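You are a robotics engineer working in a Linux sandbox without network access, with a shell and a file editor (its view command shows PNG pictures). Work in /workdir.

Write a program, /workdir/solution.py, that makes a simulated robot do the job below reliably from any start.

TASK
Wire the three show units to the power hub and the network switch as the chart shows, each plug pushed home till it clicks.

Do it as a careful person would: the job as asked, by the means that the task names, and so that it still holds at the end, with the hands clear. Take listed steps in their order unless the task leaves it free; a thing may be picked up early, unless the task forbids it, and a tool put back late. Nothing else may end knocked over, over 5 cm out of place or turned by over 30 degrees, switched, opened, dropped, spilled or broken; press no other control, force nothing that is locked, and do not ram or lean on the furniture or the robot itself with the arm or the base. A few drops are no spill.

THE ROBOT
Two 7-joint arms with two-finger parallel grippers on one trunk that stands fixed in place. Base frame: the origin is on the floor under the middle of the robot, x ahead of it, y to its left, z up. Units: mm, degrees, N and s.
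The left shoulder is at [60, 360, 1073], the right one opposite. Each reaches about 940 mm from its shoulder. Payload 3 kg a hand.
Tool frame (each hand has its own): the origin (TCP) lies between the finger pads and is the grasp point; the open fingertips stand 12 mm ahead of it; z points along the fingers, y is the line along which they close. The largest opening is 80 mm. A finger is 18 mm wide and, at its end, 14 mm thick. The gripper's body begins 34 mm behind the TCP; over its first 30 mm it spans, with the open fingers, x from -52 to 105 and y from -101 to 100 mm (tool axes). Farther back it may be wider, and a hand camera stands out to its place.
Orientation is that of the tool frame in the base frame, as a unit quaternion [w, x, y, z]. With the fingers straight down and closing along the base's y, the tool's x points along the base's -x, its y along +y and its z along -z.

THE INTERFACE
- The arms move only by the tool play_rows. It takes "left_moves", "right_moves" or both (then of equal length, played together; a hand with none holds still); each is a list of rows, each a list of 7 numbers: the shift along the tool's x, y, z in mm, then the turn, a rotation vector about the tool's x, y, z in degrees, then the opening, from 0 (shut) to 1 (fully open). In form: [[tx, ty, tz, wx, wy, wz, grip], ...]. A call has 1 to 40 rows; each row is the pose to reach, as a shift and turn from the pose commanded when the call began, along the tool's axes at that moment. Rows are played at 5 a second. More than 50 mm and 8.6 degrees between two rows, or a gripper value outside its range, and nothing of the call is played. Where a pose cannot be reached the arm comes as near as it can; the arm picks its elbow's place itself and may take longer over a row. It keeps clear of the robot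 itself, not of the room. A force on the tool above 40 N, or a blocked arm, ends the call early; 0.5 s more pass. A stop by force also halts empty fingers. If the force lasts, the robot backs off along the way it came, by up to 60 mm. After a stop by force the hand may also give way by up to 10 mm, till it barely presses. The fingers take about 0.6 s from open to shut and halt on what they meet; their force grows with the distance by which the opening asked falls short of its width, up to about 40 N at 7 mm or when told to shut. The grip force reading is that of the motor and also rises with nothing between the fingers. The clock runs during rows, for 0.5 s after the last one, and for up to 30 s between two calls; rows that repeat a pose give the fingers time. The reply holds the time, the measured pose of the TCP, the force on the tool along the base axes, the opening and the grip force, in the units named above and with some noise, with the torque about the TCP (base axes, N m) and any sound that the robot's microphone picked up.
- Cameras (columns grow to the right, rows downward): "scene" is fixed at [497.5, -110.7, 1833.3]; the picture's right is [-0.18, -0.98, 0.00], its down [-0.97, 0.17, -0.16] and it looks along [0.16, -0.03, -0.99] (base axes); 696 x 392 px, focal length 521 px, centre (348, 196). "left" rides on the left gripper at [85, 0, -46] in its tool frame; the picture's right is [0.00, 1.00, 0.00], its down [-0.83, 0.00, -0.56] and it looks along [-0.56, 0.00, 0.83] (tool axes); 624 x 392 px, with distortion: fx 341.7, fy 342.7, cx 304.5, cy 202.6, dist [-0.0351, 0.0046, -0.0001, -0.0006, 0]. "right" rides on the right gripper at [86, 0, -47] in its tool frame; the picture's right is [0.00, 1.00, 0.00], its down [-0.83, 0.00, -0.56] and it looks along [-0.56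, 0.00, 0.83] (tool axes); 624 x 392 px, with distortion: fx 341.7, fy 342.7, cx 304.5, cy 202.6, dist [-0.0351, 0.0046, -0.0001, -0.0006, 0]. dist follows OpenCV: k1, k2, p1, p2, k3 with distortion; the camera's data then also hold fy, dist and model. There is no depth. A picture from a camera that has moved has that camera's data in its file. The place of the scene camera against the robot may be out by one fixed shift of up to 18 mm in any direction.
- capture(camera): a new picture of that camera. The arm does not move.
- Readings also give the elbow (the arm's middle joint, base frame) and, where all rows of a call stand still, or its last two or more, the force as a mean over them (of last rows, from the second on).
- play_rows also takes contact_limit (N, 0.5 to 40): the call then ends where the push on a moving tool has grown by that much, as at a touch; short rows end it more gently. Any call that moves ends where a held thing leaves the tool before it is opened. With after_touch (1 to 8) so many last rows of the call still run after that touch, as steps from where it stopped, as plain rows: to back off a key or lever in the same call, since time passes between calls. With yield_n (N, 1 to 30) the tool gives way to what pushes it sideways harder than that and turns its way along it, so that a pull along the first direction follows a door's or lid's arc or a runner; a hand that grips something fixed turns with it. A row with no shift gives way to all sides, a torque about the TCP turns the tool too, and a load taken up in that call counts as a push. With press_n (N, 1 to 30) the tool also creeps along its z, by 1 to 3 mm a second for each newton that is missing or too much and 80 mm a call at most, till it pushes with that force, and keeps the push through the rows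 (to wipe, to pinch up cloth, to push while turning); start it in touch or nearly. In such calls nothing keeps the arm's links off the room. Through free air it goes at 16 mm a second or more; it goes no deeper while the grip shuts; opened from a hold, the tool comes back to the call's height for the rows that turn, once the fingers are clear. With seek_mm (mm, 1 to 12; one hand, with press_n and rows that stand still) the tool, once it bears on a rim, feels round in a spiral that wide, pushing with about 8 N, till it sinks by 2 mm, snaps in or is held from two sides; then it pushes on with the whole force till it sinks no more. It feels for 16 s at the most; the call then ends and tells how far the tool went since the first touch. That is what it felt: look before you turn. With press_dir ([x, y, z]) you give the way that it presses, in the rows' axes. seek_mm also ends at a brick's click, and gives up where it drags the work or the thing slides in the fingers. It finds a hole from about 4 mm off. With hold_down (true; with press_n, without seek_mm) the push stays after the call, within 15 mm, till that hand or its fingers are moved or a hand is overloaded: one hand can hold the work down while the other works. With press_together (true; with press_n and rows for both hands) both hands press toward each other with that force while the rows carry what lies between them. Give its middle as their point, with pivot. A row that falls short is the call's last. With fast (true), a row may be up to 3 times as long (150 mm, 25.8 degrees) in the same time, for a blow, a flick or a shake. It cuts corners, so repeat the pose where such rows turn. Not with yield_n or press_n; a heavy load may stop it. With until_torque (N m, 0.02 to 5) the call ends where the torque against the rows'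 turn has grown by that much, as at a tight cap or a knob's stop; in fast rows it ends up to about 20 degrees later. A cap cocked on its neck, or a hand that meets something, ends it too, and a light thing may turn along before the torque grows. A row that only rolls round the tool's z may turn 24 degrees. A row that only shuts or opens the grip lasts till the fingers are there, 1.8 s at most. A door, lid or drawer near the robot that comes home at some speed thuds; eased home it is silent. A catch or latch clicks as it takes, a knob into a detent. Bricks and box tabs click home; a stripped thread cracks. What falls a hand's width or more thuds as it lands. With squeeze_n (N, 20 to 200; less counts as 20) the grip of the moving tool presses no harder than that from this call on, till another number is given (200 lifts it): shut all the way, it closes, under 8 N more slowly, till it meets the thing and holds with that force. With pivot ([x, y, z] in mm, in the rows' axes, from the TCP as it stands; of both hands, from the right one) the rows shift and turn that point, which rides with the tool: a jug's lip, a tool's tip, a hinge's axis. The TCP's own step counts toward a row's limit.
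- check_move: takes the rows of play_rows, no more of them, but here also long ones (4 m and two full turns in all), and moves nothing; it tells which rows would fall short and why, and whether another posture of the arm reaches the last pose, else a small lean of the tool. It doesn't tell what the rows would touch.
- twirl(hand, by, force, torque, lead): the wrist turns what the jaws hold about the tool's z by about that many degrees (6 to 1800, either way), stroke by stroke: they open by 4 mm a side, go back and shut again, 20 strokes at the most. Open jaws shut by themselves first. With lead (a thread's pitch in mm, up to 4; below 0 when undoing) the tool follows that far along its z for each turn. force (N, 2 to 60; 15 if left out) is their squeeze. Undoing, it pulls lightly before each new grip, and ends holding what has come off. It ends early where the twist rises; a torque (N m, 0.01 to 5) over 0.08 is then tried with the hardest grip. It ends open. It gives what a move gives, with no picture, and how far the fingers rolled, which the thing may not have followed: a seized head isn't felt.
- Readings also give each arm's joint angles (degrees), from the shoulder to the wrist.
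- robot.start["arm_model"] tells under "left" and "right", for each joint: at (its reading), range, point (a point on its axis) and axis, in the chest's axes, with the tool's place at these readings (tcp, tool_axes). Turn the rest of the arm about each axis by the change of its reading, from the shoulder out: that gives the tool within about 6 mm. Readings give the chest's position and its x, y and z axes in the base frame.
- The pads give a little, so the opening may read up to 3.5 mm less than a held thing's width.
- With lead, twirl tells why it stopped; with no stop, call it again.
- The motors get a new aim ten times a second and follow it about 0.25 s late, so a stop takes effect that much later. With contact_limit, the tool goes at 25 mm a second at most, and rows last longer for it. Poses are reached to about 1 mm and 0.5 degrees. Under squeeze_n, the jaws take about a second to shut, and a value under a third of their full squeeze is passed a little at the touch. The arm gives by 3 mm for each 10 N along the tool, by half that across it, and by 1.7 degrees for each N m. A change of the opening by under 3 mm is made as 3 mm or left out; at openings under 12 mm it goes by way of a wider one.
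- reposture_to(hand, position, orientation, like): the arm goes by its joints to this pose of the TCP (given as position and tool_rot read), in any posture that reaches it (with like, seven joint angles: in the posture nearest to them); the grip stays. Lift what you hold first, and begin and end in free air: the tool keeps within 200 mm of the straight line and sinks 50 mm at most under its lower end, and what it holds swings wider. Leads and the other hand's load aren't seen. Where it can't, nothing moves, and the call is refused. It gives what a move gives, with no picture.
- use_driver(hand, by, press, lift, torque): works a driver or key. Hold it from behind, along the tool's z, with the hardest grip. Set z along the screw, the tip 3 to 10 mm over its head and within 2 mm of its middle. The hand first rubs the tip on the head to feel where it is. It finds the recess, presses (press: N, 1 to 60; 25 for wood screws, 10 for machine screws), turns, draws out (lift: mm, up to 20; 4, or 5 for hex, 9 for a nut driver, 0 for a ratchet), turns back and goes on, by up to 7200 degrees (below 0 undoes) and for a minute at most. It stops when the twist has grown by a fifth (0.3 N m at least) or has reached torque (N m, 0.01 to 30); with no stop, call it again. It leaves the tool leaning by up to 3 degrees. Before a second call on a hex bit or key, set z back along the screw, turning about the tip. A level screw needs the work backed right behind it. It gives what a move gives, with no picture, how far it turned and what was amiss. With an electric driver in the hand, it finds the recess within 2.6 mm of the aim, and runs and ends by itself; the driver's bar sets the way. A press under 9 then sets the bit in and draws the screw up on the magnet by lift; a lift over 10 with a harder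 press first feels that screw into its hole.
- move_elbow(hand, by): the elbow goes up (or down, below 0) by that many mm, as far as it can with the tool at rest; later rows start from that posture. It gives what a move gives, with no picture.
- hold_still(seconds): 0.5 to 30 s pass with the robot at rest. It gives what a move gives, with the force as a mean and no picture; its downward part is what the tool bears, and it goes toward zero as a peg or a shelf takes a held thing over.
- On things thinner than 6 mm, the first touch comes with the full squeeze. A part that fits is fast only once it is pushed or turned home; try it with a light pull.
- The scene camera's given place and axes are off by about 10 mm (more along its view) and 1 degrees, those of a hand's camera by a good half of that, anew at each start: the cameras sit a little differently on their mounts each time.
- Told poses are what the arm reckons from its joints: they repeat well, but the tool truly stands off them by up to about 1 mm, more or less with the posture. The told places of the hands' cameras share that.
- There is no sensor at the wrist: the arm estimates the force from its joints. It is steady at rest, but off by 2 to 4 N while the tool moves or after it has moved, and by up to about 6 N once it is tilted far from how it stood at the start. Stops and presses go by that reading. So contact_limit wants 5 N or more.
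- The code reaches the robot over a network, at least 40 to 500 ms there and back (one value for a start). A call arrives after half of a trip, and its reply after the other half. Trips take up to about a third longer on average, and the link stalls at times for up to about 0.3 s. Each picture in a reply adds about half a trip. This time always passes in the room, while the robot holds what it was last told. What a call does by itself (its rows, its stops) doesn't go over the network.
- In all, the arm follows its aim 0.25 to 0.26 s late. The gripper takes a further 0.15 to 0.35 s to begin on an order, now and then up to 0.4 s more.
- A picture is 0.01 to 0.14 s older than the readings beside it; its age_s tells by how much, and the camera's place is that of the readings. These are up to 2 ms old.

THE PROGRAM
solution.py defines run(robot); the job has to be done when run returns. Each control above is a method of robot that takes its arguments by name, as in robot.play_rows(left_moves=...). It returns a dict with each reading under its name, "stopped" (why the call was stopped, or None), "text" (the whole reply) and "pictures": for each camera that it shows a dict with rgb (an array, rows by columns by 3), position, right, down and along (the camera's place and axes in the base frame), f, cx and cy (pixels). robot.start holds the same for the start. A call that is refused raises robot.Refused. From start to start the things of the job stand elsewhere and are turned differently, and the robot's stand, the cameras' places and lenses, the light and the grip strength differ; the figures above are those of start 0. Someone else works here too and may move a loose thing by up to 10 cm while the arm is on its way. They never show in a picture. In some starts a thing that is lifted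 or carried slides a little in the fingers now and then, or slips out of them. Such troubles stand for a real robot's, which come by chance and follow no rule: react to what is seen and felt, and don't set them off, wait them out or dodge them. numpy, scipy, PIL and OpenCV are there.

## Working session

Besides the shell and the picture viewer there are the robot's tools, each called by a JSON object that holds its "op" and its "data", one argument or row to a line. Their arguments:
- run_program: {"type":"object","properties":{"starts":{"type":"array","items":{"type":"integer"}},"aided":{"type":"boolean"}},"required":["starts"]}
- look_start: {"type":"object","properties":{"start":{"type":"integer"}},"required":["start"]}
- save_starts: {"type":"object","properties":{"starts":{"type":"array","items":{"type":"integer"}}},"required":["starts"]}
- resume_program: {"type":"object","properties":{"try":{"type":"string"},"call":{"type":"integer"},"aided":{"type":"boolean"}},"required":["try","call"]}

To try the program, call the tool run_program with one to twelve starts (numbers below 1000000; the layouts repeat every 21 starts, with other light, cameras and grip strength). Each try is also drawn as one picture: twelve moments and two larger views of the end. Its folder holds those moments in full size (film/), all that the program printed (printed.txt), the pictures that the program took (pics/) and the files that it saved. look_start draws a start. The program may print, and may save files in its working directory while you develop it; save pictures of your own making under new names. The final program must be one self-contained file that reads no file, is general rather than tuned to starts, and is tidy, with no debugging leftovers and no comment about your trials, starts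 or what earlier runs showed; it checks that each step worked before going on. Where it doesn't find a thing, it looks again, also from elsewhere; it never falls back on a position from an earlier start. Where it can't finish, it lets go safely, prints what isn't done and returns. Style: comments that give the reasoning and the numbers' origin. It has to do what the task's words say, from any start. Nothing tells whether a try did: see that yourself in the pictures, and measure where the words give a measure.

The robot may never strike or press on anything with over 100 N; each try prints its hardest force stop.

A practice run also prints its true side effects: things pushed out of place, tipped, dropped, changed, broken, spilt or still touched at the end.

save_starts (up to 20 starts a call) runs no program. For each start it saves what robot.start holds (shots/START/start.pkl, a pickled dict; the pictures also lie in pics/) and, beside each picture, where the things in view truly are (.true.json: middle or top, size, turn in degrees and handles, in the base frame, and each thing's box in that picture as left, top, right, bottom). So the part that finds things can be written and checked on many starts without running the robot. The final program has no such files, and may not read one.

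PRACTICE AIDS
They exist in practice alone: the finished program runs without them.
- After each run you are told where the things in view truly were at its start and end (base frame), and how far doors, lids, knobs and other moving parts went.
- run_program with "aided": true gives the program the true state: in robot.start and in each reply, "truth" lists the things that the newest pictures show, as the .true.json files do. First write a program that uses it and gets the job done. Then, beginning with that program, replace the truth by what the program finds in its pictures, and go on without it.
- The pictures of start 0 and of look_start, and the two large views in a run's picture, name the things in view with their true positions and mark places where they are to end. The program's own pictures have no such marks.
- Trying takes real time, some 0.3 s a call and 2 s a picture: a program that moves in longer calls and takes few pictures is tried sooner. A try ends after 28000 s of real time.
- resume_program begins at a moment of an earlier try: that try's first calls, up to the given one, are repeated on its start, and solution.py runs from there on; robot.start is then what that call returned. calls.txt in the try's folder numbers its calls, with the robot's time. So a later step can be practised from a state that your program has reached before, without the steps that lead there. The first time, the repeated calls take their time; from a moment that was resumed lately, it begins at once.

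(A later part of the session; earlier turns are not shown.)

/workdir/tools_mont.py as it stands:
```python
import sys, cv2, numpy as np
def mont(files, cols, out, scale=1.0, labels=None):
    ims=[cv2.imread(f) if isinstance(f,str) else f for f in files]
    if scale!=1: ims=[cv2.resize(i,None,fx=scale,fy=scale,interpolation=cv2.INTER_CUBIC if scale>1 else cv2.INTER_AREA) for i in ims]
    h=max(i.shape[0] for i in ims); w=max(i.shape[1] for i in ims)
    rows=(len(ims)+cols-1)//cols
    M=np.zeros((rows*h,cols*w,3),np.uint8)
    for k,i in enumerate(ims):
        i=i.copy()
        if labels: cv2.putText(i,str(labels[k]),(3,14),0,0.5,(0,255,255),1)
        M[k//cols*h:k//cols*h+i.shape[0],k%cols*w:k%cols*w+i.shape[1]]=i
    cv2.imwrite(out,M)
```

View /workdir/v/a.png

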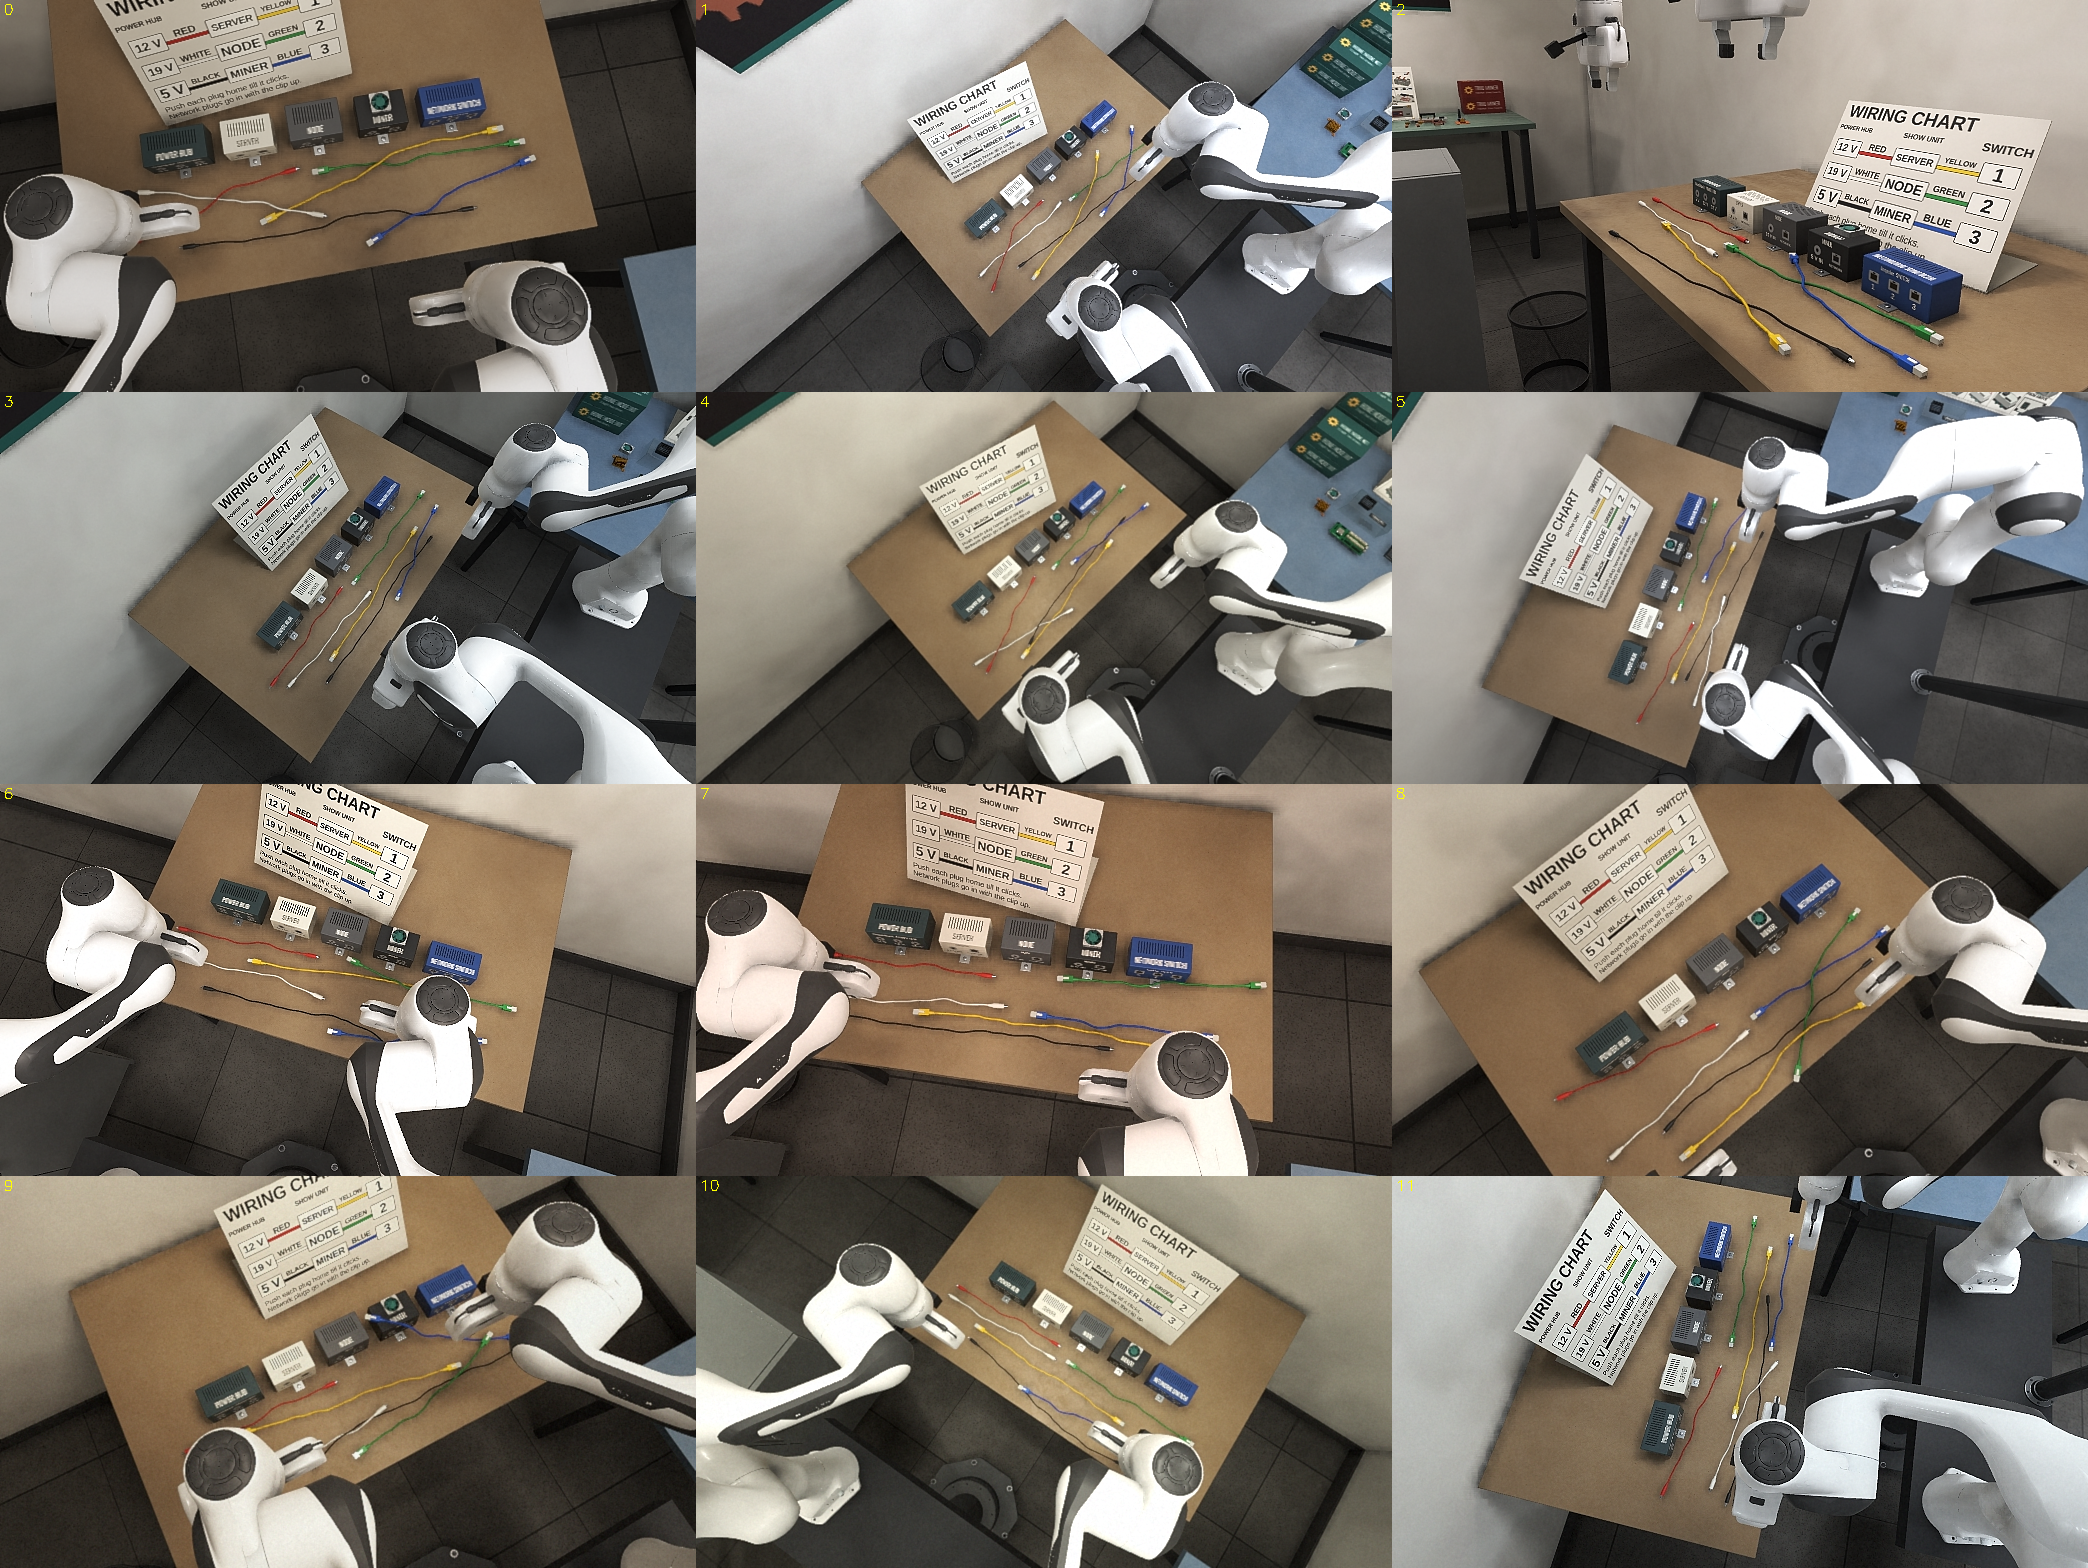

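View /workdir/v/b.png

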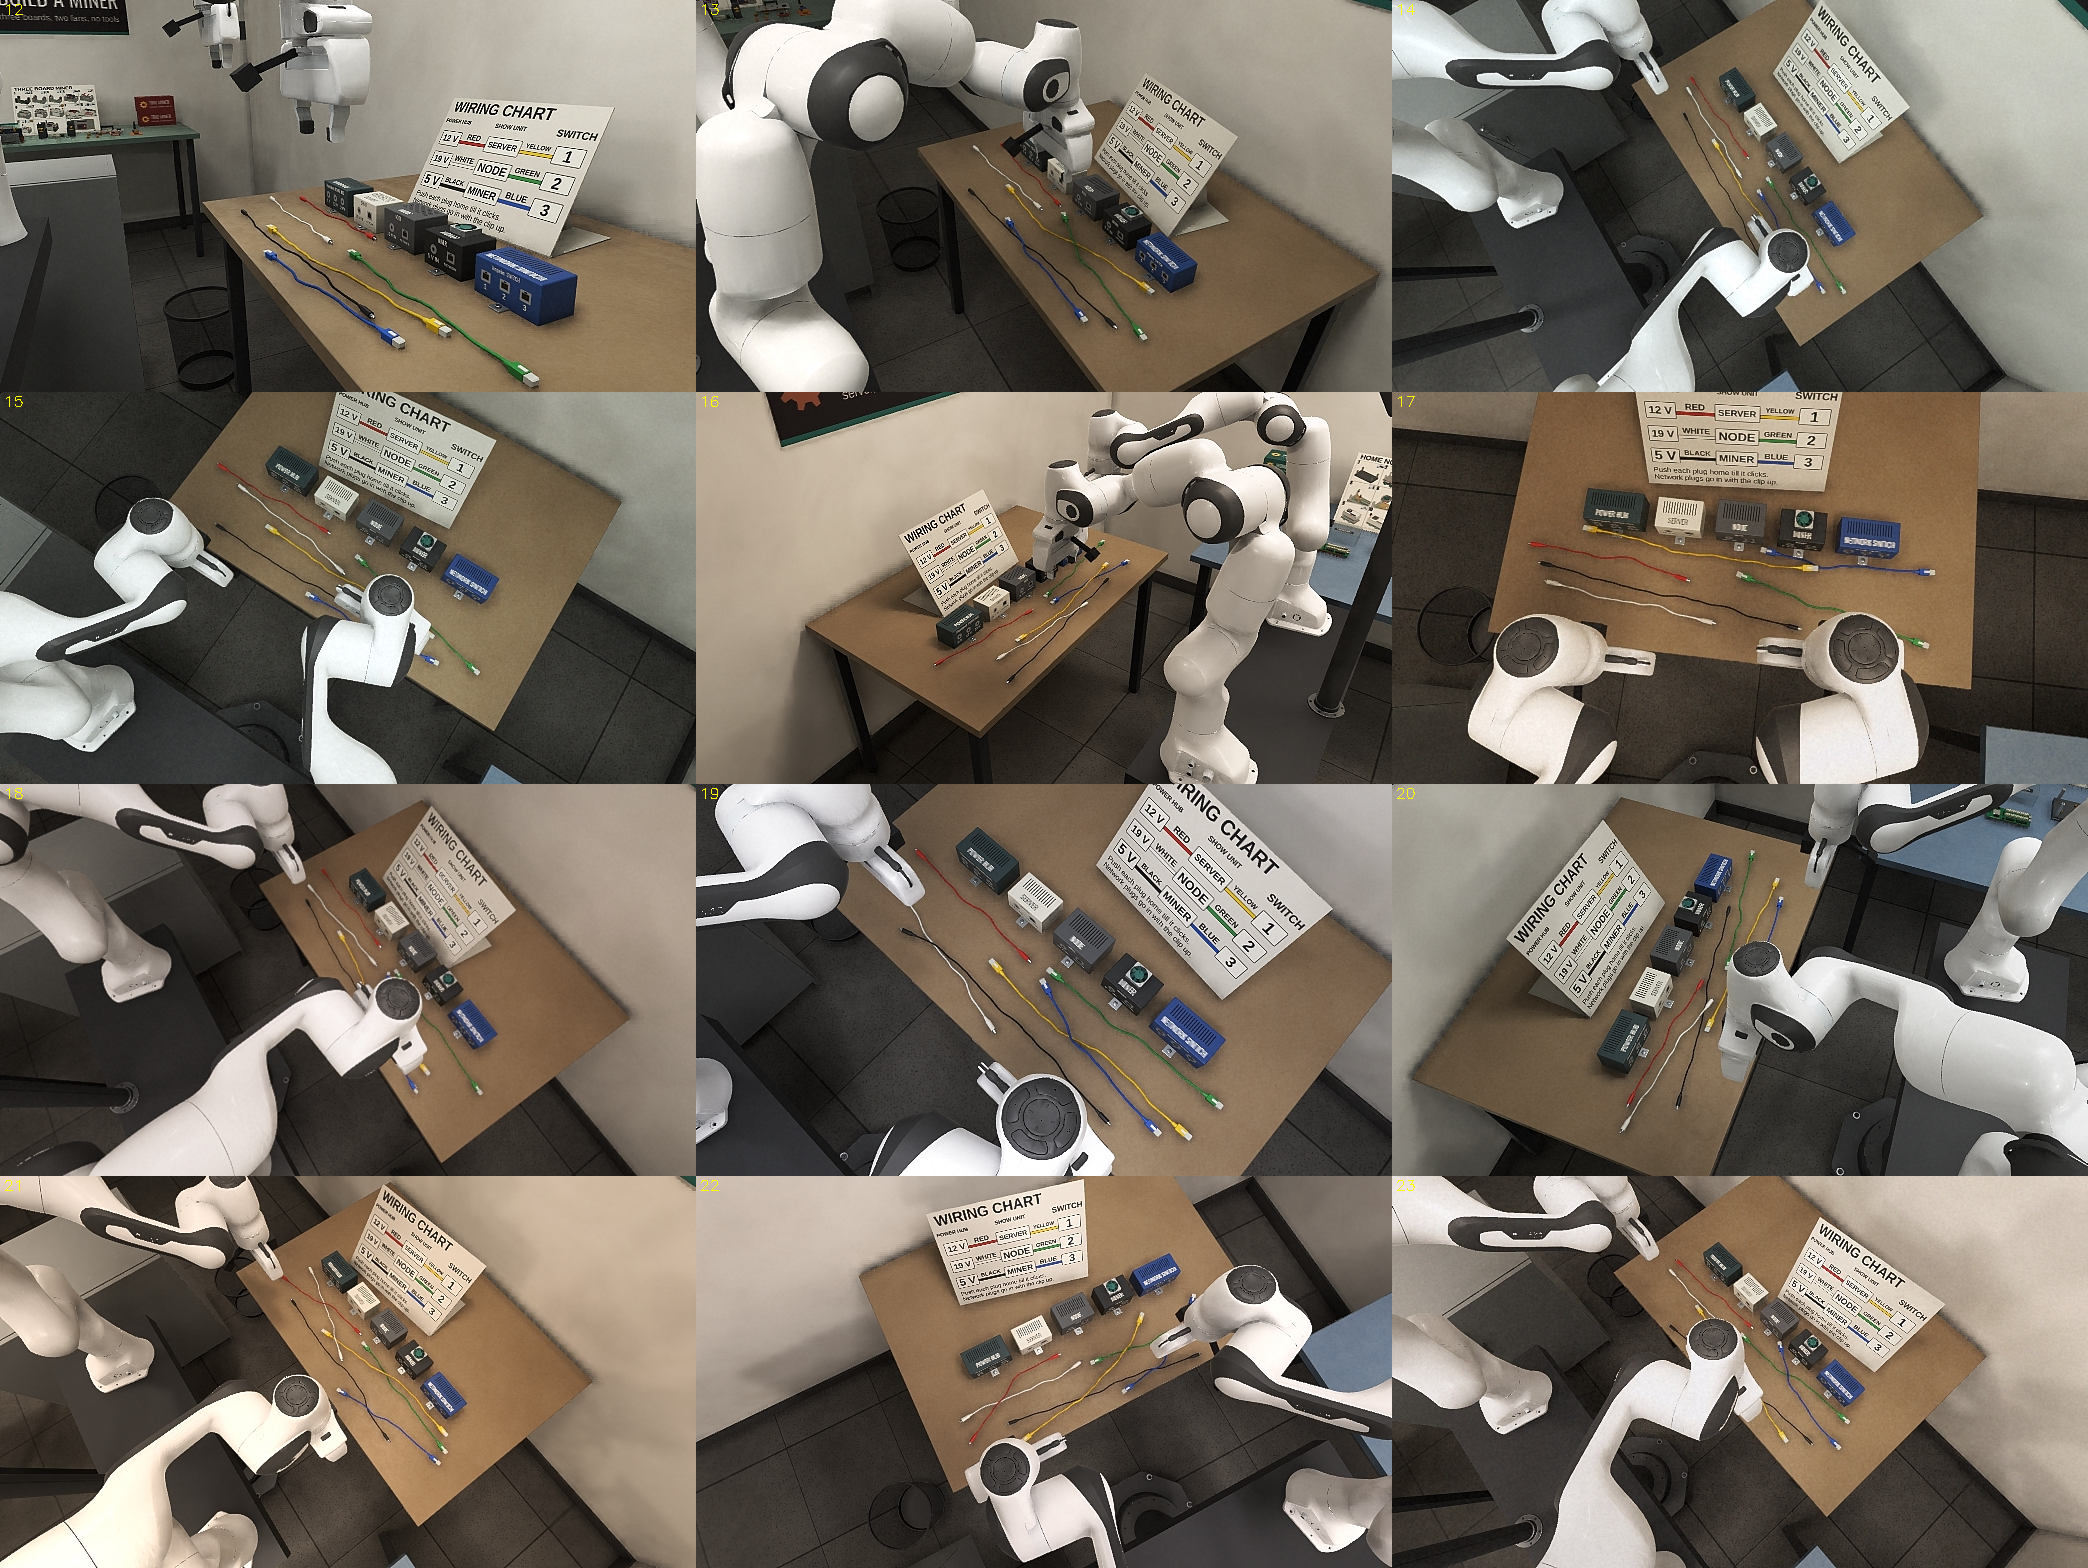

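```bash
cd /workdir; python3 -c "
import json,pickle,numpy as np
for i in list(range(24))+[42,43]:
    T={}
    for c in ['scene','left','right']:
        for t in json.load(open(f'shots/{i}/pics/000_{c}.true.json'))['things']:
            T[(t['name'],tuple(t['centre']))]=t
    d=pickle.load(open(f'shots/{i}/start.pkl','rb'))
    print(i,'L',d['left_position'],'R',d['right_position'], d['left_tool_rot'], 'f',d['pictures']['left']['f'],d['pictures']['right']['f'],d['pictures']['scene']['f'], d['chest position'])
    s=''
    for k in sorted(T):
        t=T[k]
        if 'plug' in t['name']: s+=f\"{t['name'][:3]}({t['centre'][0]:.0f},{t['centre'][1]:.0f},{t['centre'][2]:.0f},y{t['yaw']:.0f},t{t['tilt']}) \"
        elif 'lead' not in t['name']: s+=str(t)
    print('   ',s)
"
```

```text
0 L [635.8, 191.3, 1015.3] R [449.6, -288.8, 1067.2] [0.0, 0.0, 1.0, 0.0] f 341.7 341.7 521.0 [-0.0, 0.2, 1072.9]
    bla(609,-386,745,y179,t90) bla(634,201,745,y-2,t90) blu(582,-186,747,y23,t88) blu(688,-528,746,y-168,t90) red(664,310,745,y12,t90) red(756,-32,745,y-173,t90) whi(652,-73,746,y162,t85) whi(764,281,745,y-10,t90) yel(662,24,746,y17,t90) yel(767,-475,746,y-178,t90) 
1 L [459.9, 234.1, 1063.4] R [574.9, -149.8, 1110.3] [0.0, 0.0, 1.0, 0.0] f 341.7 341.7 301.1 [0.2, -0.1, 1072.9]
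    bla(556,-279,745,y173,t90) bla(629,307,745,y-7,t90) blu(562,-48,747,y9,t88) blu(714,-365,746,y-137,t90) red(639,432,745,y29,t90) red(750,103,745,y178,t90) whi(697,57,745,y-171,t90) whi(703,427,745,y6,t90) yel(569,290,746,y11,t90) yel(735,-189,747,y-139,t89) 
2 L [572.0, 297.7, 1043.2] R [582.8, -212.0, 1113.9] [0.0, 0.0, 1.0, 0.0] f 341.7 341.7 538.5 [-0.1, 0.2, 1073.1]
    bla(553,229,745,y8,t90) bla(638,-355,745,y-177,t90) blu(694,-414,746,y-180,t90) blu(784,-72,747,y-28,t88) red(731,418,745,y5,t90) red(759,64,745,y-175,t90) whi(672,33,745,y178,t90) whi(687,404,745,y0,t90) yel(587,-291,747,y172,t90) yel(665,218,746,y-6,t90) 
3 L [479.1, 268.8, 1027.2] R [513.3, -183.8, 1010.8] [0.0, 0.001, 1.0, 0.0] f 341.7 341.7 322.8 [-0.1, 0.2, 1073.1]
    bla(608,-208,745,y178,t90) bla(617,382,745,y-1,t90) blu(588,29,746,y11,t90) blu(655,-323,746,y-174,t90) red(751,488,745,y1,t90) red(759,133,745,y-179,t90) whi(673,89,745,y175,t90) whi(705,459,745,y-5,t90) yel(648,314,746,y3,t90) yel(671,-200,746,y-177,t90) 
4 L [475.1, 197.4, 1078.8] R [455.4, -276.3, 1058.6] [0.001, 0.0, 1.0, 0.0] f 341.7 341.7 305.2 [0.1, -0.2, 1073.1]
    bla(593,140,745,y22,t88) bla(686,-443,746,y-176,t88) blu(666,-548,746,y176,t90) blu(697,-191,746,y-5,t90) red(627,310,746,y22,t88) red(753,-23,745,y-159,t90) whi(576,-37,746,y166,t87) whi(668,323,745,y-10,t90) yel(576,180,746,y8,t90) yel(654,-329,746,y-171,t90) 
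5 L [497.0, 205.4, 1048.1] R [582.7, -247.3, 1059.1] [0.0, 0.001, 1.0, 0.0] f 341.7 341.7 305.9 [0.0, -0.0, 1073.1]
    bla(559,-315,745,y174,t90) bla(628,273,745,y-5,t90) blu(635,-436,746,y161,t90) blu(700,-85,746,y-3,t90) red(682,103,745,y172,t90) red(730,456,745,y-8,t90) whi(573,341,745,y4,t90) whi(607,-28,746,y-173,t88) yel(645,-227,746,y177,t90) yel(671,288,746,y-3,t90) 
6 L [597.1, 355.7, 1012.2] R [579.8, -159.1, 1021.8] [0.0, 0.0, 1.0, 0.0] f 341.7 341.7 440.0 [-0.2, 0.1, 1073.0]
    bla(571,-240,745,y171,t90) bla(591,346,745,y4,t90) blu(579,-7,747,y7,t90) blu(663,-355,746,y-166,t90) red(726,472,745,y5,t90) red(756,118,745,y-175,t90) whi(646,437,745,y8,t90) whi(655,67,745,y173,t90) yel(696,251,747,y98,t91) yel(775,-259,747,y118,t90) 
7 L [603.0, 347.7, 1018.5] R [484.5, -188.1, 1064.2] [0.0, 0.0, 1.0, 0.0] f 341.7 341.7 538.5 [-0.0, -0.1, 1073.2]
    bla(623,449,745,y1,t90) bla(628,-143,745,y-179,t90) blu(681,0,746,y0,t90) blu(682,-359,746,y-180,t90) red(757,133,745,y180,t90) red(760,489,745,y0,t90) whi(662,466,745,y4,t90) whi(690,96,745,y-176,t90) yel(647,-260,746,y177,t90) yel(653,254,746,y5,t90) 
8 L [497.5, 327.6, 1104.5] R [549.1, -194.5, 1010.9] [0.0, 0.001, 1.0, 0.0] f 341.7 341.7 488.7 [-0.0, -0.1, 1073.0]
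    bla(620,-286,745,y180,t90) bla(623,303,745,y10,t90) blu(655,-367,746,y178,t90) blu(691,-10,746,y-1,t90) red(735,98,745,y166,t90) red(821,443,745,y-14,t90) whi(650,423,745,y4,t90) whi(674,53,745,y-176,t90) yel(553,-206,746,y163,t90) yel(554,300,746,y0,t90) 
9 L [571.7, 272.3, 1104.6] R [648.2, -198.1, 1085.4] [0.0, 0.0, 1.0, 0.0] f 341.7 341.7 480.3 [0.0, -0.0, 1073.0]
    bla(607,184,745,y23,t90) bla(631,-402,745,y-177,t90) blu(661,-385,747,y159,t91) blu(837,-88,810,y-39,t89) red(758,71,745,y179,t90) red(767,427,745,y-1,t90) whi(648,-7,745,y-167,t89) whi(667,361,745,y-11,t90) yel(662,-211,746,y170,t90) yel(746,297,746,y-9,t90) 
10 L [561.7, 243.6, 1093.2] R [566.2, -270.9, 1076.3] [0.0, 0.0, 1.0, 0.0] f 341.7 341.7 355.9 [-0.0, 0.1, 1073.1]
    bla(553,-339,745,y-172,t90) bla(616,245,745,y-6,t90) blu(580,21,750,y7,t93) blu(621,-335,746,y-173,t90) red(740,380,745,y2,t90) red(755,25,745,y-178,t90) whi(700,384,745,y2,t90) whi(712,12,745,y-178,t90) yel(658,-266,746,y179,t90) yel(664,249,746,y-1,t90) 
11 L [568.9, 387.4, 1081.1] R [569.1, -160.2, 1051.5] [0.001, 0.001, 1.0, 0.0] f 341.7 341.7 373.4 [0.0, -0.1, 1073.0]
    bla(626,475,745,y-6,t90) bla(641,-111,745,y-167,t90) blu(600,28,746,y2,t90) blu(612,-331,746,y-178,t90) red(733,144,745,y170,t90) red(795,494,745,y-10,t90) whi(581,92,745,y154,t88) whi(674,449,745,y-7,t90) yel(659,245,746,y1,t90) yel(669,-270,746,y-179,t90) 
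12 L [546.7, 192.8, 1099.3] R [555.6, -297.6, 1011.0] [0.0, 0.0, 1.0, 0.0] f 341.7 341.7 500.3 [0.1, 0.0, 1073.1]
    bla(593,276,745,y2,t90) bla(612,-315,745,y-178,t90) blu(560,-35,746,y7,t90) blu(606,-391,746,y-173,t90) red(767,324,745,y2,t90) red(777,-32,745,y-178,t90) whi(689,-9,745,y179,t90) whi(694,363,745,y-1,t90) yel(612,114,746,y4,t90) yel(674,-397,746,y-172,t90) 
13 L [561.7, 358.0, 1106.9] R [592.5, -127.3, 1047.5] [0.0, 0.0, 1.0, 0.0] f 341.7 341.7 538.5 [-0.1, 0.0, 1073.0]
    bla(572,278,745,y6,t90) bla(629,-311,745,y-174,t90) blu(585,-262,746,y178,t90) blu(601,96,747,y-6,t87) red(757,114,745,y178,t90) red(768,469,745,y-2,t90) whi(685,497,745,y3,t90) whi(703,126,745,y-177,t90) yel(674,235,746,y-2,t90) yel(759,-266,746,y-170,t90) 
14 L [582.8, 305.9, 1095.9] R [597.9, -259.7, 1011.8] [0.0, 0.0, 1.0, 0.0] f 341.7 341.7 321.3 [-0.1, 0.1, 1073.1]
    bla(571,-265,745,y174,t90) bla(629,324,745,y-6,t90) blu(685,-435,746,y178,t90) blu(695,-77,746,y-2,t90) red(728,434,745,y1,t90) red(732,79,745,y-179,t90) whi(674,34,745,y177,t90) whi(694,405,745,y-3,t90) yel(643,-347,746,y178,t90) yel(664,167,746,y-2,t90) 
15 L [449.7, 252.0, 1045.6] R [543.4, -158.0, 1075.9] [0.0, 0.0, 1.0, 0.0] f 341.7 341.7 529.0 [0.1, -0.0, 1073.1]
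    bla(593,376,745,y0,t90) bla(595,-215,745,y-178,t90) blu(567,43,746,y4,t90) blu(594,-315,746,y-175,t90) red(746,124,745,y180,t90) red(746,480,745,y0,t90) whi(673,25,745,y169,t90) whi(725,393,745,y-6,t90) yel(651,-268,746,y178,t90) yel(666,247,746,y-2,t90) 
16 L [517.2, 245.8, 1058.2] R [633.9, -132.5, 1069.0] [0.0, -0.001, 1.0, -0.001] f 341.7 341.7 538.5 [-0.0, 0.0, 1072.9]
    bla(577,409,745,y4,t90) bla(619,-181,745,y-176,t90) blu(625,-327,746,y168,t90) blu(695,25,746,y-6,t90) red(730,128,745,y170,t90) red(792,478,745,y-10,t90) whi(602,-14,745,y171,t89) whi(660,352,745,y-9,t90) yel(664,249,746,y-7,t90) yel(673,-264,747,y-173,t87) 
17 L [492.7, 194.6, 1028.1] R [528.9, -165.6, 1088.0] [-0.001, 0.001, 1.0, 0.0] f 341.7 341.7 493.4 [0.1, 0.1, 1072.9]
    bla(616,-143,745,y172,t90) bla(696,443,745,y-8,t90) blu(777,-432,746,y-177,t90) blu(785,-74,746,y-8,t90) red(700,123,745,y166,t90) red(740,475,745,y-1,t90) whi(607,51,745,y173,t90) whi(654,420,745,y-7,t90) yel(756,-165,748,y-177,t92) yel(792,348,747,y-5,t86) 
18 L [580.0, 237.7, 1033.9] R [537.9, -296.4, 1043.8] [0.0, 0.001, 1.0, 0.0] f 341.7 341.7 342.4 [-0.1, -0.0, 1073.0]
    bla(581,-309,745,y173,t90) bla(638,279,745,y-6,t90) blu(579,-439,747,y111,t90) blu(712,-120,747,y46,t91) red(758,8,745,y-180,t90) red(758,363,745,y0,t90) whi(679,330,745,y4,t90) whi(707,-41,745,y-176,t90) yel(637,-416,746,y-176,t90) yel(667,96,746,y-5,t90) 
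19 L [596.8, 251.2, 1084.3] R [485.6, -207.0, 1092.9] [0.0, 0.001, 1.0, 0.0] f 341.7 341.7 524.9 [-0.1, -0.1, 1073.1]
    bla(593,-279,745,y177,t90) bla(594,308,745,y19,t88) blu(647,-360,746,y176,t90) blu(713,-9,747,y-18,t89) red(734,78,745,y178,t90) red(749,433,745,y-2,t90) whi(571,22,745,y168,t90) whi(650,385,745,y-11,t90) yel(673,103,746,y-6,t90) yel(681,-409,746,y-179,t90) 
20 L [507.0, 208.8, 1047.4] R [497.9, -230.3, 1092.9] [-0.001, 0.001, 1.0, 0.0] f 341.7 341.7 538.5 [0.1, -0.0, 1072.9]
    bla(656,274,745,y10,t90) bla(756,-309,745,y-170,t90) blu(581,-32,746,y7,t90) blu(623,-389,746,y-173,t90) red(735,-44,745,y175,t90) red(765,310,745,y-1,t90) whi(690,3,745,y168,t89) whi(748,370,745,y-6,t90) yel(660,-456,746,y179,t90) yel(664,59,746,y-1,t90) 
21 L [590.5, 205.0, 1008.9] R [455.3, -272.4, 1020.9] [0.0, 0.0, 1.0, 0.0] f 341.7 341.7 316.2 [-0.3, 0.1, 1072.9]
    bla(609,-386,745,y179,t90) bla(634,201,745,y-2,t90) blu(582,-186,747,y23,t88) blu(688,-528,746,y-168,t90) red(664,310,745,y12,t90) red(756,-32,745,y-173,t90) whi(652,-73,746,y162,t85) whi(764,281,745,y-10,t90) yel(662,24,746,y17,t90) yel(767,-475,746,y-178,t90) 
22 L [513.3, 313.0, 1055.6] R [589.3, -144.0, 1041.6] [0.001, 0.0, 1.0, -0.001] f 341.7 341.7 373.7 [0.0, 0.1, 1073.0]
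    bla(556,-279,745,y173,t90) bla(629,307,745,y-7,t90) blu(562,-48,747,y9,t88) blu(714,-365,746,y-137,t90) red(639,432,745,y29,t90) red(750,103,745,y178,t90) whi(697,57,745,y-171,t90) whi(703,427,745,y6,t90) yel(569,290,746,y11,t90) yel(735,-189,747,y-139,t89) 
23 L [590.5, 328.3, 1066.2] R [512.7, -123.8, 1087.6] [0.0, 0.0, 1.0, 0.0] f 341.7 341.7 331.5 [0.1, 0.1, 1072.9]
    bla(553,229,745,y8,t90) bla(638,-355,745,y-177,t90) blu(694,-414,746,y-180,t90) blu(784,-72,747,y-28,t88) red(731,418,745,y5,t90) red(759,64,745,y-175,t90) whi(672,33,745,y178,t90) whi(687,404,745,y0,t90) yel(587,-291,747,y172,t90) yel(665,218,746,y-6,t90) 
42 L [549.1, 135.9, 1052.2] R [576.9, -378.9, 1018.9] [-0.001, 0.0, 1.0, 0.0] f 341.7 341.7 303.0 [-0.1, 0.1, 1073.0]
    bla(609,-386,745,y179,t90) bla(634,201,745,y-2,t90) blu(582,-186,747,y23,t88) blu(688,-528,746,y-168,t90) red(664,310,745,y12,t90) red(756,-32,745,y-173,t90) whi(652,-73,746,y162,t85) whi(764,281,745,y-10,t90) yel(662,24,746,y17,t90) yel(767,-475,746,y-178,t90) 
43 L [638.8, 262.7, 1036.4] R [549.0, -207.6, 1083.2] [0.0, 0.0, 1.0, 0.0] f 341.7 341.7 304.0 [-0.1, -0.1, 1073.1]
    bla(556,-279,745,y173,t90) bla(629,307,745,y-7,t90) blu(562,-48,747,y9,t88) blu(714,-365,746,y-137,t90) red(639,432,745,y29,t90) red(750,103,745,y178,t90) whi(697,57,745,y-171,t90) whi(703,427,745,y6,t90) yel(569,290,746,y11,t90) yel(735,-189,747,y-139,t89) 
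```

```bash
cd /workdir; python3 -c "
from tools_mont import *
a=cv2.imread('shots/2/pics/000_scene.png')[150:392,200:620]
b=cv2.imread('shots/12/pics/000_scene.png')[150:392,200:620]
mont([a,b],1,'v/a.png',3)
"
```

```text
(no output)
```

View /workdir/v/a.png

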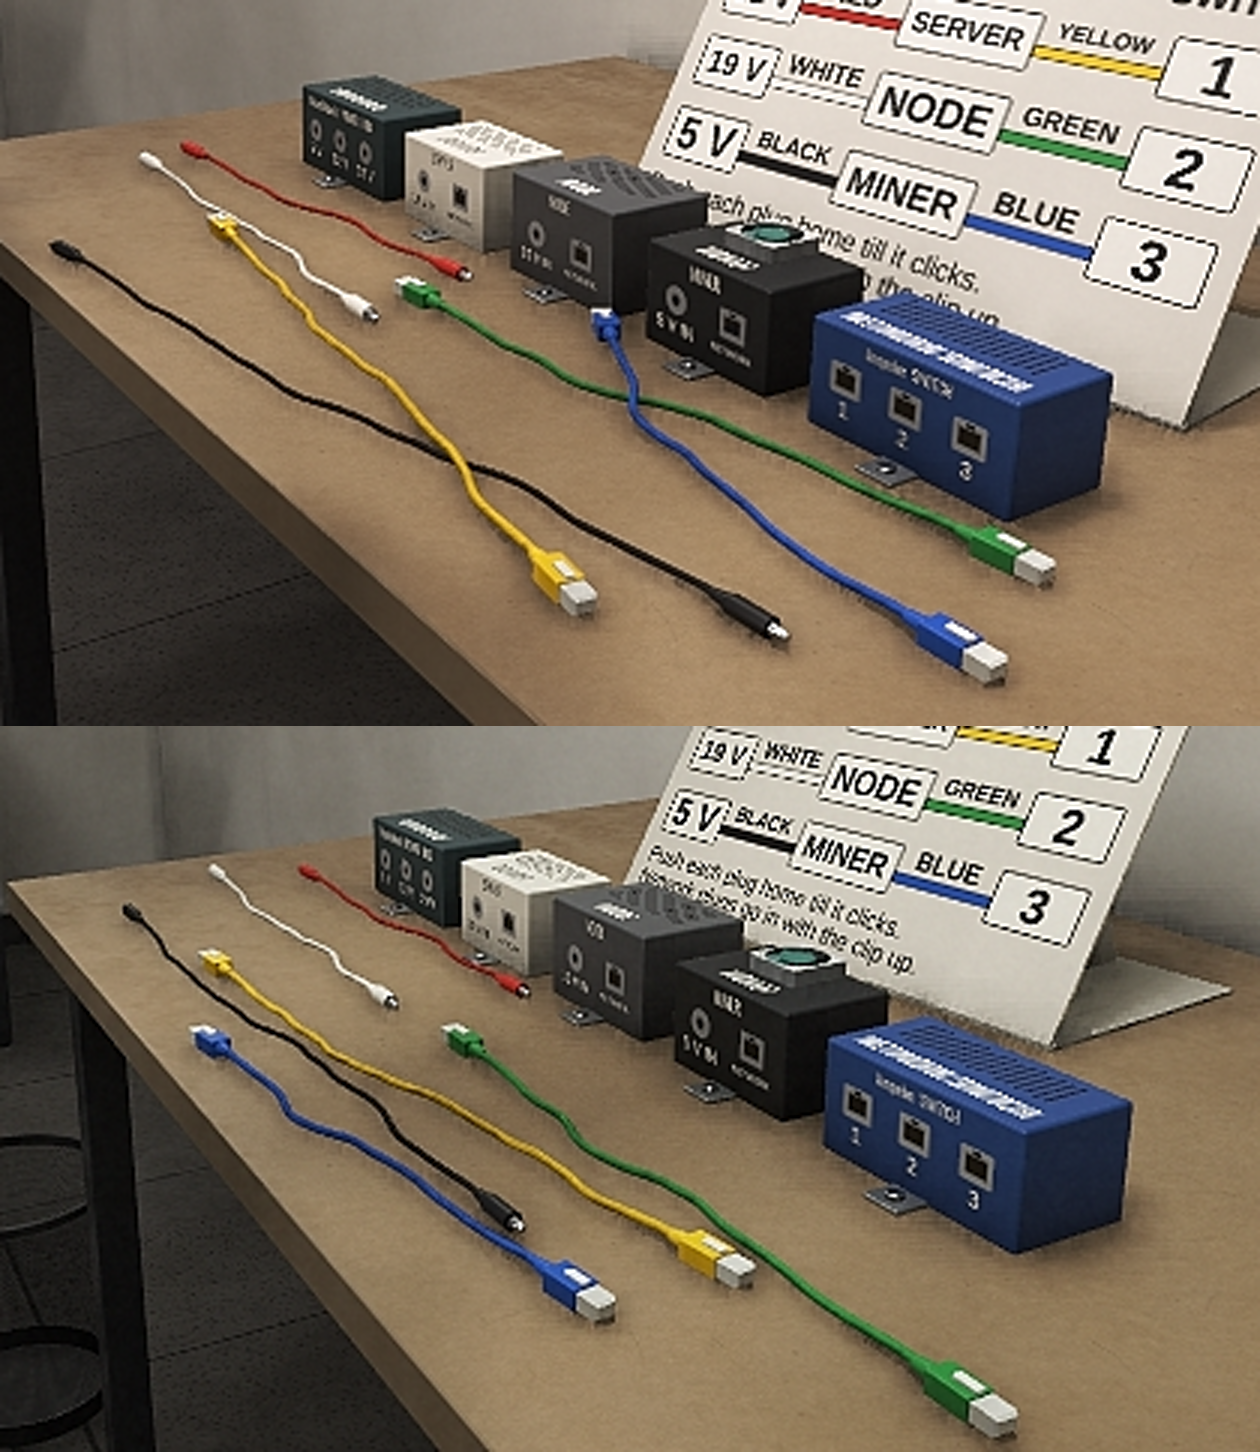

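```bash
cd /workdir; mkdir -p dev; cat > dev/base.py <<'E'
import numpy as np, cv2, pickle, time
from scipy.spatial.transform import Rotation as Rot
def qmat(q): return Rot.from_quat([q[1],q[2],q[3],q[0]]).as_matrix()
def Rz(a): return Rot.from_euler('z',a,degrees=True).as_matrix()
def Ry(a): return Rot.from_euler('y',a,degrees=True).as_matrix()
def Rx(a): return Rot.from_euler('x',a,degrees=True).as_matrix()
DOWN=np.diag([-1.,1,-1])
def tool(yaw=0,pitch=0,roll=0): return Rz(yaw)@Rx(roll)@Ry(-pitch)@DOWN
class B:
    def __init__(s,robot):
        s.r=robot; s.last=robot.start; s.grip={'left':1.,'right':1.}; s.log=[]
    def pose(s,h): return np.array(s.last[h+'_position']),qmat(s.last[h+'_tool_rot'])
    def rows(s,h,p,R,grip=None,step=40,ang=7):
        p0,R0=s.pose(h); d=R0.T@(np.array(p)-p0); w=Rot.from_matrix(R0.T@R).as_rotvec(degrees=True)
        n=int(max(1,np.ceil(np.linalg.norm(d)/step),np.ceil(np.linalg.norm(w)/ang)))
        if grip is not None: s.grip[h]=grip
        return [[*map(float,d*k/n),*map(float,w*k/n),s.grip[h]] for k in range(1,n+1)]
    def play(s,**k):
        t=time.time(); s.last=s.r.play_rows(**k); 
        print('play',{a:b for a,b in k.items() if 'moves' not in a},'real %.1f'%(time.time()-t),'t',s.last['t'],'stopped',s.last['stopped'],list(s.last.get('pictures',{})))
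        return s.last
    def go(s,h,p,R,grip=None,step=40,ang=7,**k):
        r=s.play(**{h+'_moves':s.rows(h,p,R,grip,step,ang)},**k)
        q,Q=s.pose(h); print('  ',h,'at',q,'err',np.round(q-p,1),'%.2f'%np.degrees(Rot.from_matrix(Q.T@R).magnitude()),'F',r[h+'_wrist_force'],'gap',r[h+'_finger_gap'])
        return r
    def cap(s,c):
        t=time.time(); r=s.r.capture(camera=c); print('cap %.1f'%(time.time()-t)); s.log.append(r); s.last={**s.last,**r}; return r
    def save(s): pickle.dump(s.log,open('log.pkl','wb'))
E
cat dev/base.py > solution.py; cat >> solution.py <<'E'
def run(robot):
    b=B(robot)
    print(robot.start.get('truth'))
    print([a for a in dir(robot) if not a.startswith('_')])
    r=b.go('left',[700,170,900],tool(0,15))
    print(r['text']); print(r.keys()); print(r.get('truth'))
    r=b.cap('left'); print(r['text']); print(r.keys())
    r=b.go('right',[700,-330,900],tool(0,15)); b.cap('right')
    b.cap('scene')
    for h,y in [('left',190),('left',70),('right',-350),('right',-220),('right',-90)]:
        if h=='right' and y==-350: b.go('left',[600,350,950],tool(0,15))
        b.go(h,[780,y,810],tool(0,15)); b.cap(h)
    b.cap('scene')
    print(robot.check_move(right_moves=b.rows('right',[830,100,810],tool(0,15)))['text'])
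    b.save()
E
```

```text
(no output)
```

{"op": "run_program", "data": {
  "starts": [0],
  "aided": true
}}

```text
start 0: the program ran to its end; ended at 14 s after 18 calls; force stops 0; side effects: none; picture: runs/003_start0/film.png
truly, at the start (base frame, mm): red power lead middle [715.0, 140.0, 744.0]; red power plug middle [664.0, 310.0, 745.0], turned 12.0 degrees; red power plug middle [756.0, -32.0, 745.0], turned -173.0 degrees; blue network lead middle [642.0, -355.0, 744.0]; blue network plug middle [688.0, -528.0, 746.0], turned -168.0 degrees; blue network plug middle [582.0, -186.0, 747.0], turned 23.0 degrees; white power lead middle [713.0, 102.0, 744.0]; white power plug middle [652.0, -73.0, 746.0], turned 162.0 degrees; white power plug middle [764.0, 281.0, 745.0], turned -10.0 degrees; yellow network lead middle [731.0, -223.0, 744.0]; yellow network plug middle [662.0, 24.0, 746.0], turned 17.0 degrees; yellow network plug middle [767.0, -475.0, 746.0], turned -178.0 degrees; black power lead middle [626.0, -93.0, 742.0]; black power plug middle [634.0, 201.0, 745.0], turned -2.0 degrees; black power plug middle [609.0, -386.0, 745.0], turned 179.0 degrees; green network lead middle [736.0, -307.0, 743.0]
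truly, at the end (base frame, mm): red power lead middle [715.0, 140.0, 744.0]; red power plug middle [664.0, 310.0, 745.0], turned 12.0 degrees; red power plug middle [756.0, -32.0, 745.0], turned -173.0 degrees; blue network lead middle [642.0, -355.0, 744.0]; blue network plug middle [688.0, -528.0, 746.0], turned -168.0 degrees; blue network plug middle [582.0, -186.0, 747.0], turned 23.0 degrees; white power lead middle [713.0, 102.0, 744.0]; white power plug middle [764.0, 281.0, 745.0], turned -10.0 degrees; yellow network lead middle [731.0, -223.0, 744.0]; yellow network plug middle [662.0, 24.0, 746.0], turned 17.0 degrees; yellow network plug middle [767.0, -475.0, 746.0], turned -178.0 degrees; black power lead middle [626.0, -93.0, 742.0]; black power plug middle [634.0, 201.0, 745.0], turned -2.0 degrees; black power plug middle [609.0, -386.0, 745.0], turned 179.0 degrees; green network lead middle [736.0, -307.0, 743.0]; green network plug middle [744.0, -100.0, 746.0], turned 1.0 degrees
_z': [738.0, 755.0]}, {'name': 'white power plug', 'centre': [764.0, 281.0, 745.0], 'size': [10.0, 10.0, 44.0], 'yaw': -10.0, 'tilt': 90, 'foot_top_z': [739.0, 751.0]}, {'name': 'yellow network lead', 'centre': [731.0, -223.0, 744.0], 'corners': [[669.0, 4.0, 746.0], [669.0, 4.0, 746.0], [766.0, -454.0, 746.0], [766.0, -454.0, 746.0]], 'top_z': 747.0}, {'name': 'yellow network plug', 'centre': [662.0, 24.0, 746.0], 'size': [14.0, 13.0, 47.0], 'yaw': 17.0, 'tilt': 90, 'foot_top_z': [740.0, 753.0]}, {'name': 'yellow network plug', 'centre': [767.0, -475.0, 746.0], 'size': [14.0, 13.0, 47.0], 'yaw': -178.0, 'tilt': 90, 'foot_top_z': [740.0, 753.0]}, {'name': 'black power lead', 'centre': [626.0, -93.0, 742.0], 'corners': [[633.0, 182.0, 745.0], [609.0, -366.0, 745.0], [609.0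, -366.0, 745.0], [633.0, 182.0, 745.0]], 'top_z': 745.0}, {'name': 'black power plug', 'centre': [634.0, 201.0, 745.0], 'size': [10.0, 10.0, 44.0], 'yaw': -2.0, 'tilt': 90, 'foot_top_z': [740.0, 750.0]}, {'name': 'black power plug', 'centre': [609.0, -386.0, 745.0], 'size': [10.0, 10.0, 44.0], 'yaw': 179.0, 'tilt': 90, 'foot_top_z': [740.0, 750.0]}, {'name': 'green network lead', 'centre': [736.0, -307.0, 743.0], 'corners': [[744.0, -122.0, 746.0], [732.0, -493.0, 746.0], [732.0, -493.0, 746.0], [744.0, -122.0, 746.0]], 'top_z': 746.0}]
cap 1.0
taken
dict_keys(['stopped', 'text', 'taken', 'truth', 'pictures'])
play {} real 1.0 t 3.6 stopped None []
   right at [ 700.7 -329.9  900.2] err [0.7 0.1 0.2] 0.32 F [-2.7, -0.7, 1.4] gap 79.9
cap 0.9
cap 0.6
play {} real 0.6 t 5.1 stopped None []
   left at [780.2 190.7 811.1] err [0.2 0.7 1.1] 0.24 F [0.3, -0.5, 0.3] gap 79.9
cap 0.9
play {} real 0.7 t 6.6 stopped None []
   left at [779.6  69.9 808. ] err [-0.4 -0.1 -2. ] 0.52 F [0.1, 0.7, 1.1] gap 79.9
cap 0.7
play {} real 1.4 t 9.2 stopped None []
   left at [600.5 350.  948.2] err [ 0.5  0.  -1.8] 0.31 F [1.2, -0.1, 0.4] gap 79.9
play {} real 0.9 t 10.7 stopped None []
   right at [ 780.  -350.6  810.6] err [ 0.  -0.6  0.6] 0.07 F [-2.2, -1.3, -0.3] gap 79.9
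cap 1.0
play {} real 0.7 t 12.2 stopped None []
   right at [ 779.8 -220.   809.8] err [-0.2  0.  -0.2] 0.17 F [-2.0, -1.8, 0.3] gap 79.9
cap 0.6
play {} real 0.6 t 13.6 stopped None []
   right at [780.1 -90.5 810.7] err [ 0.1 -0.5  0.7] 0.26 F [-2.8, -1.3, -0.2] gap 79.9
cap 0.5
cap 0.4
right hand would fall short: row 4, 5 (row 4: the arm is stretched; short by 30.0 mm and 0.0 degrees; no clear posture reaches the last pose from here)
```

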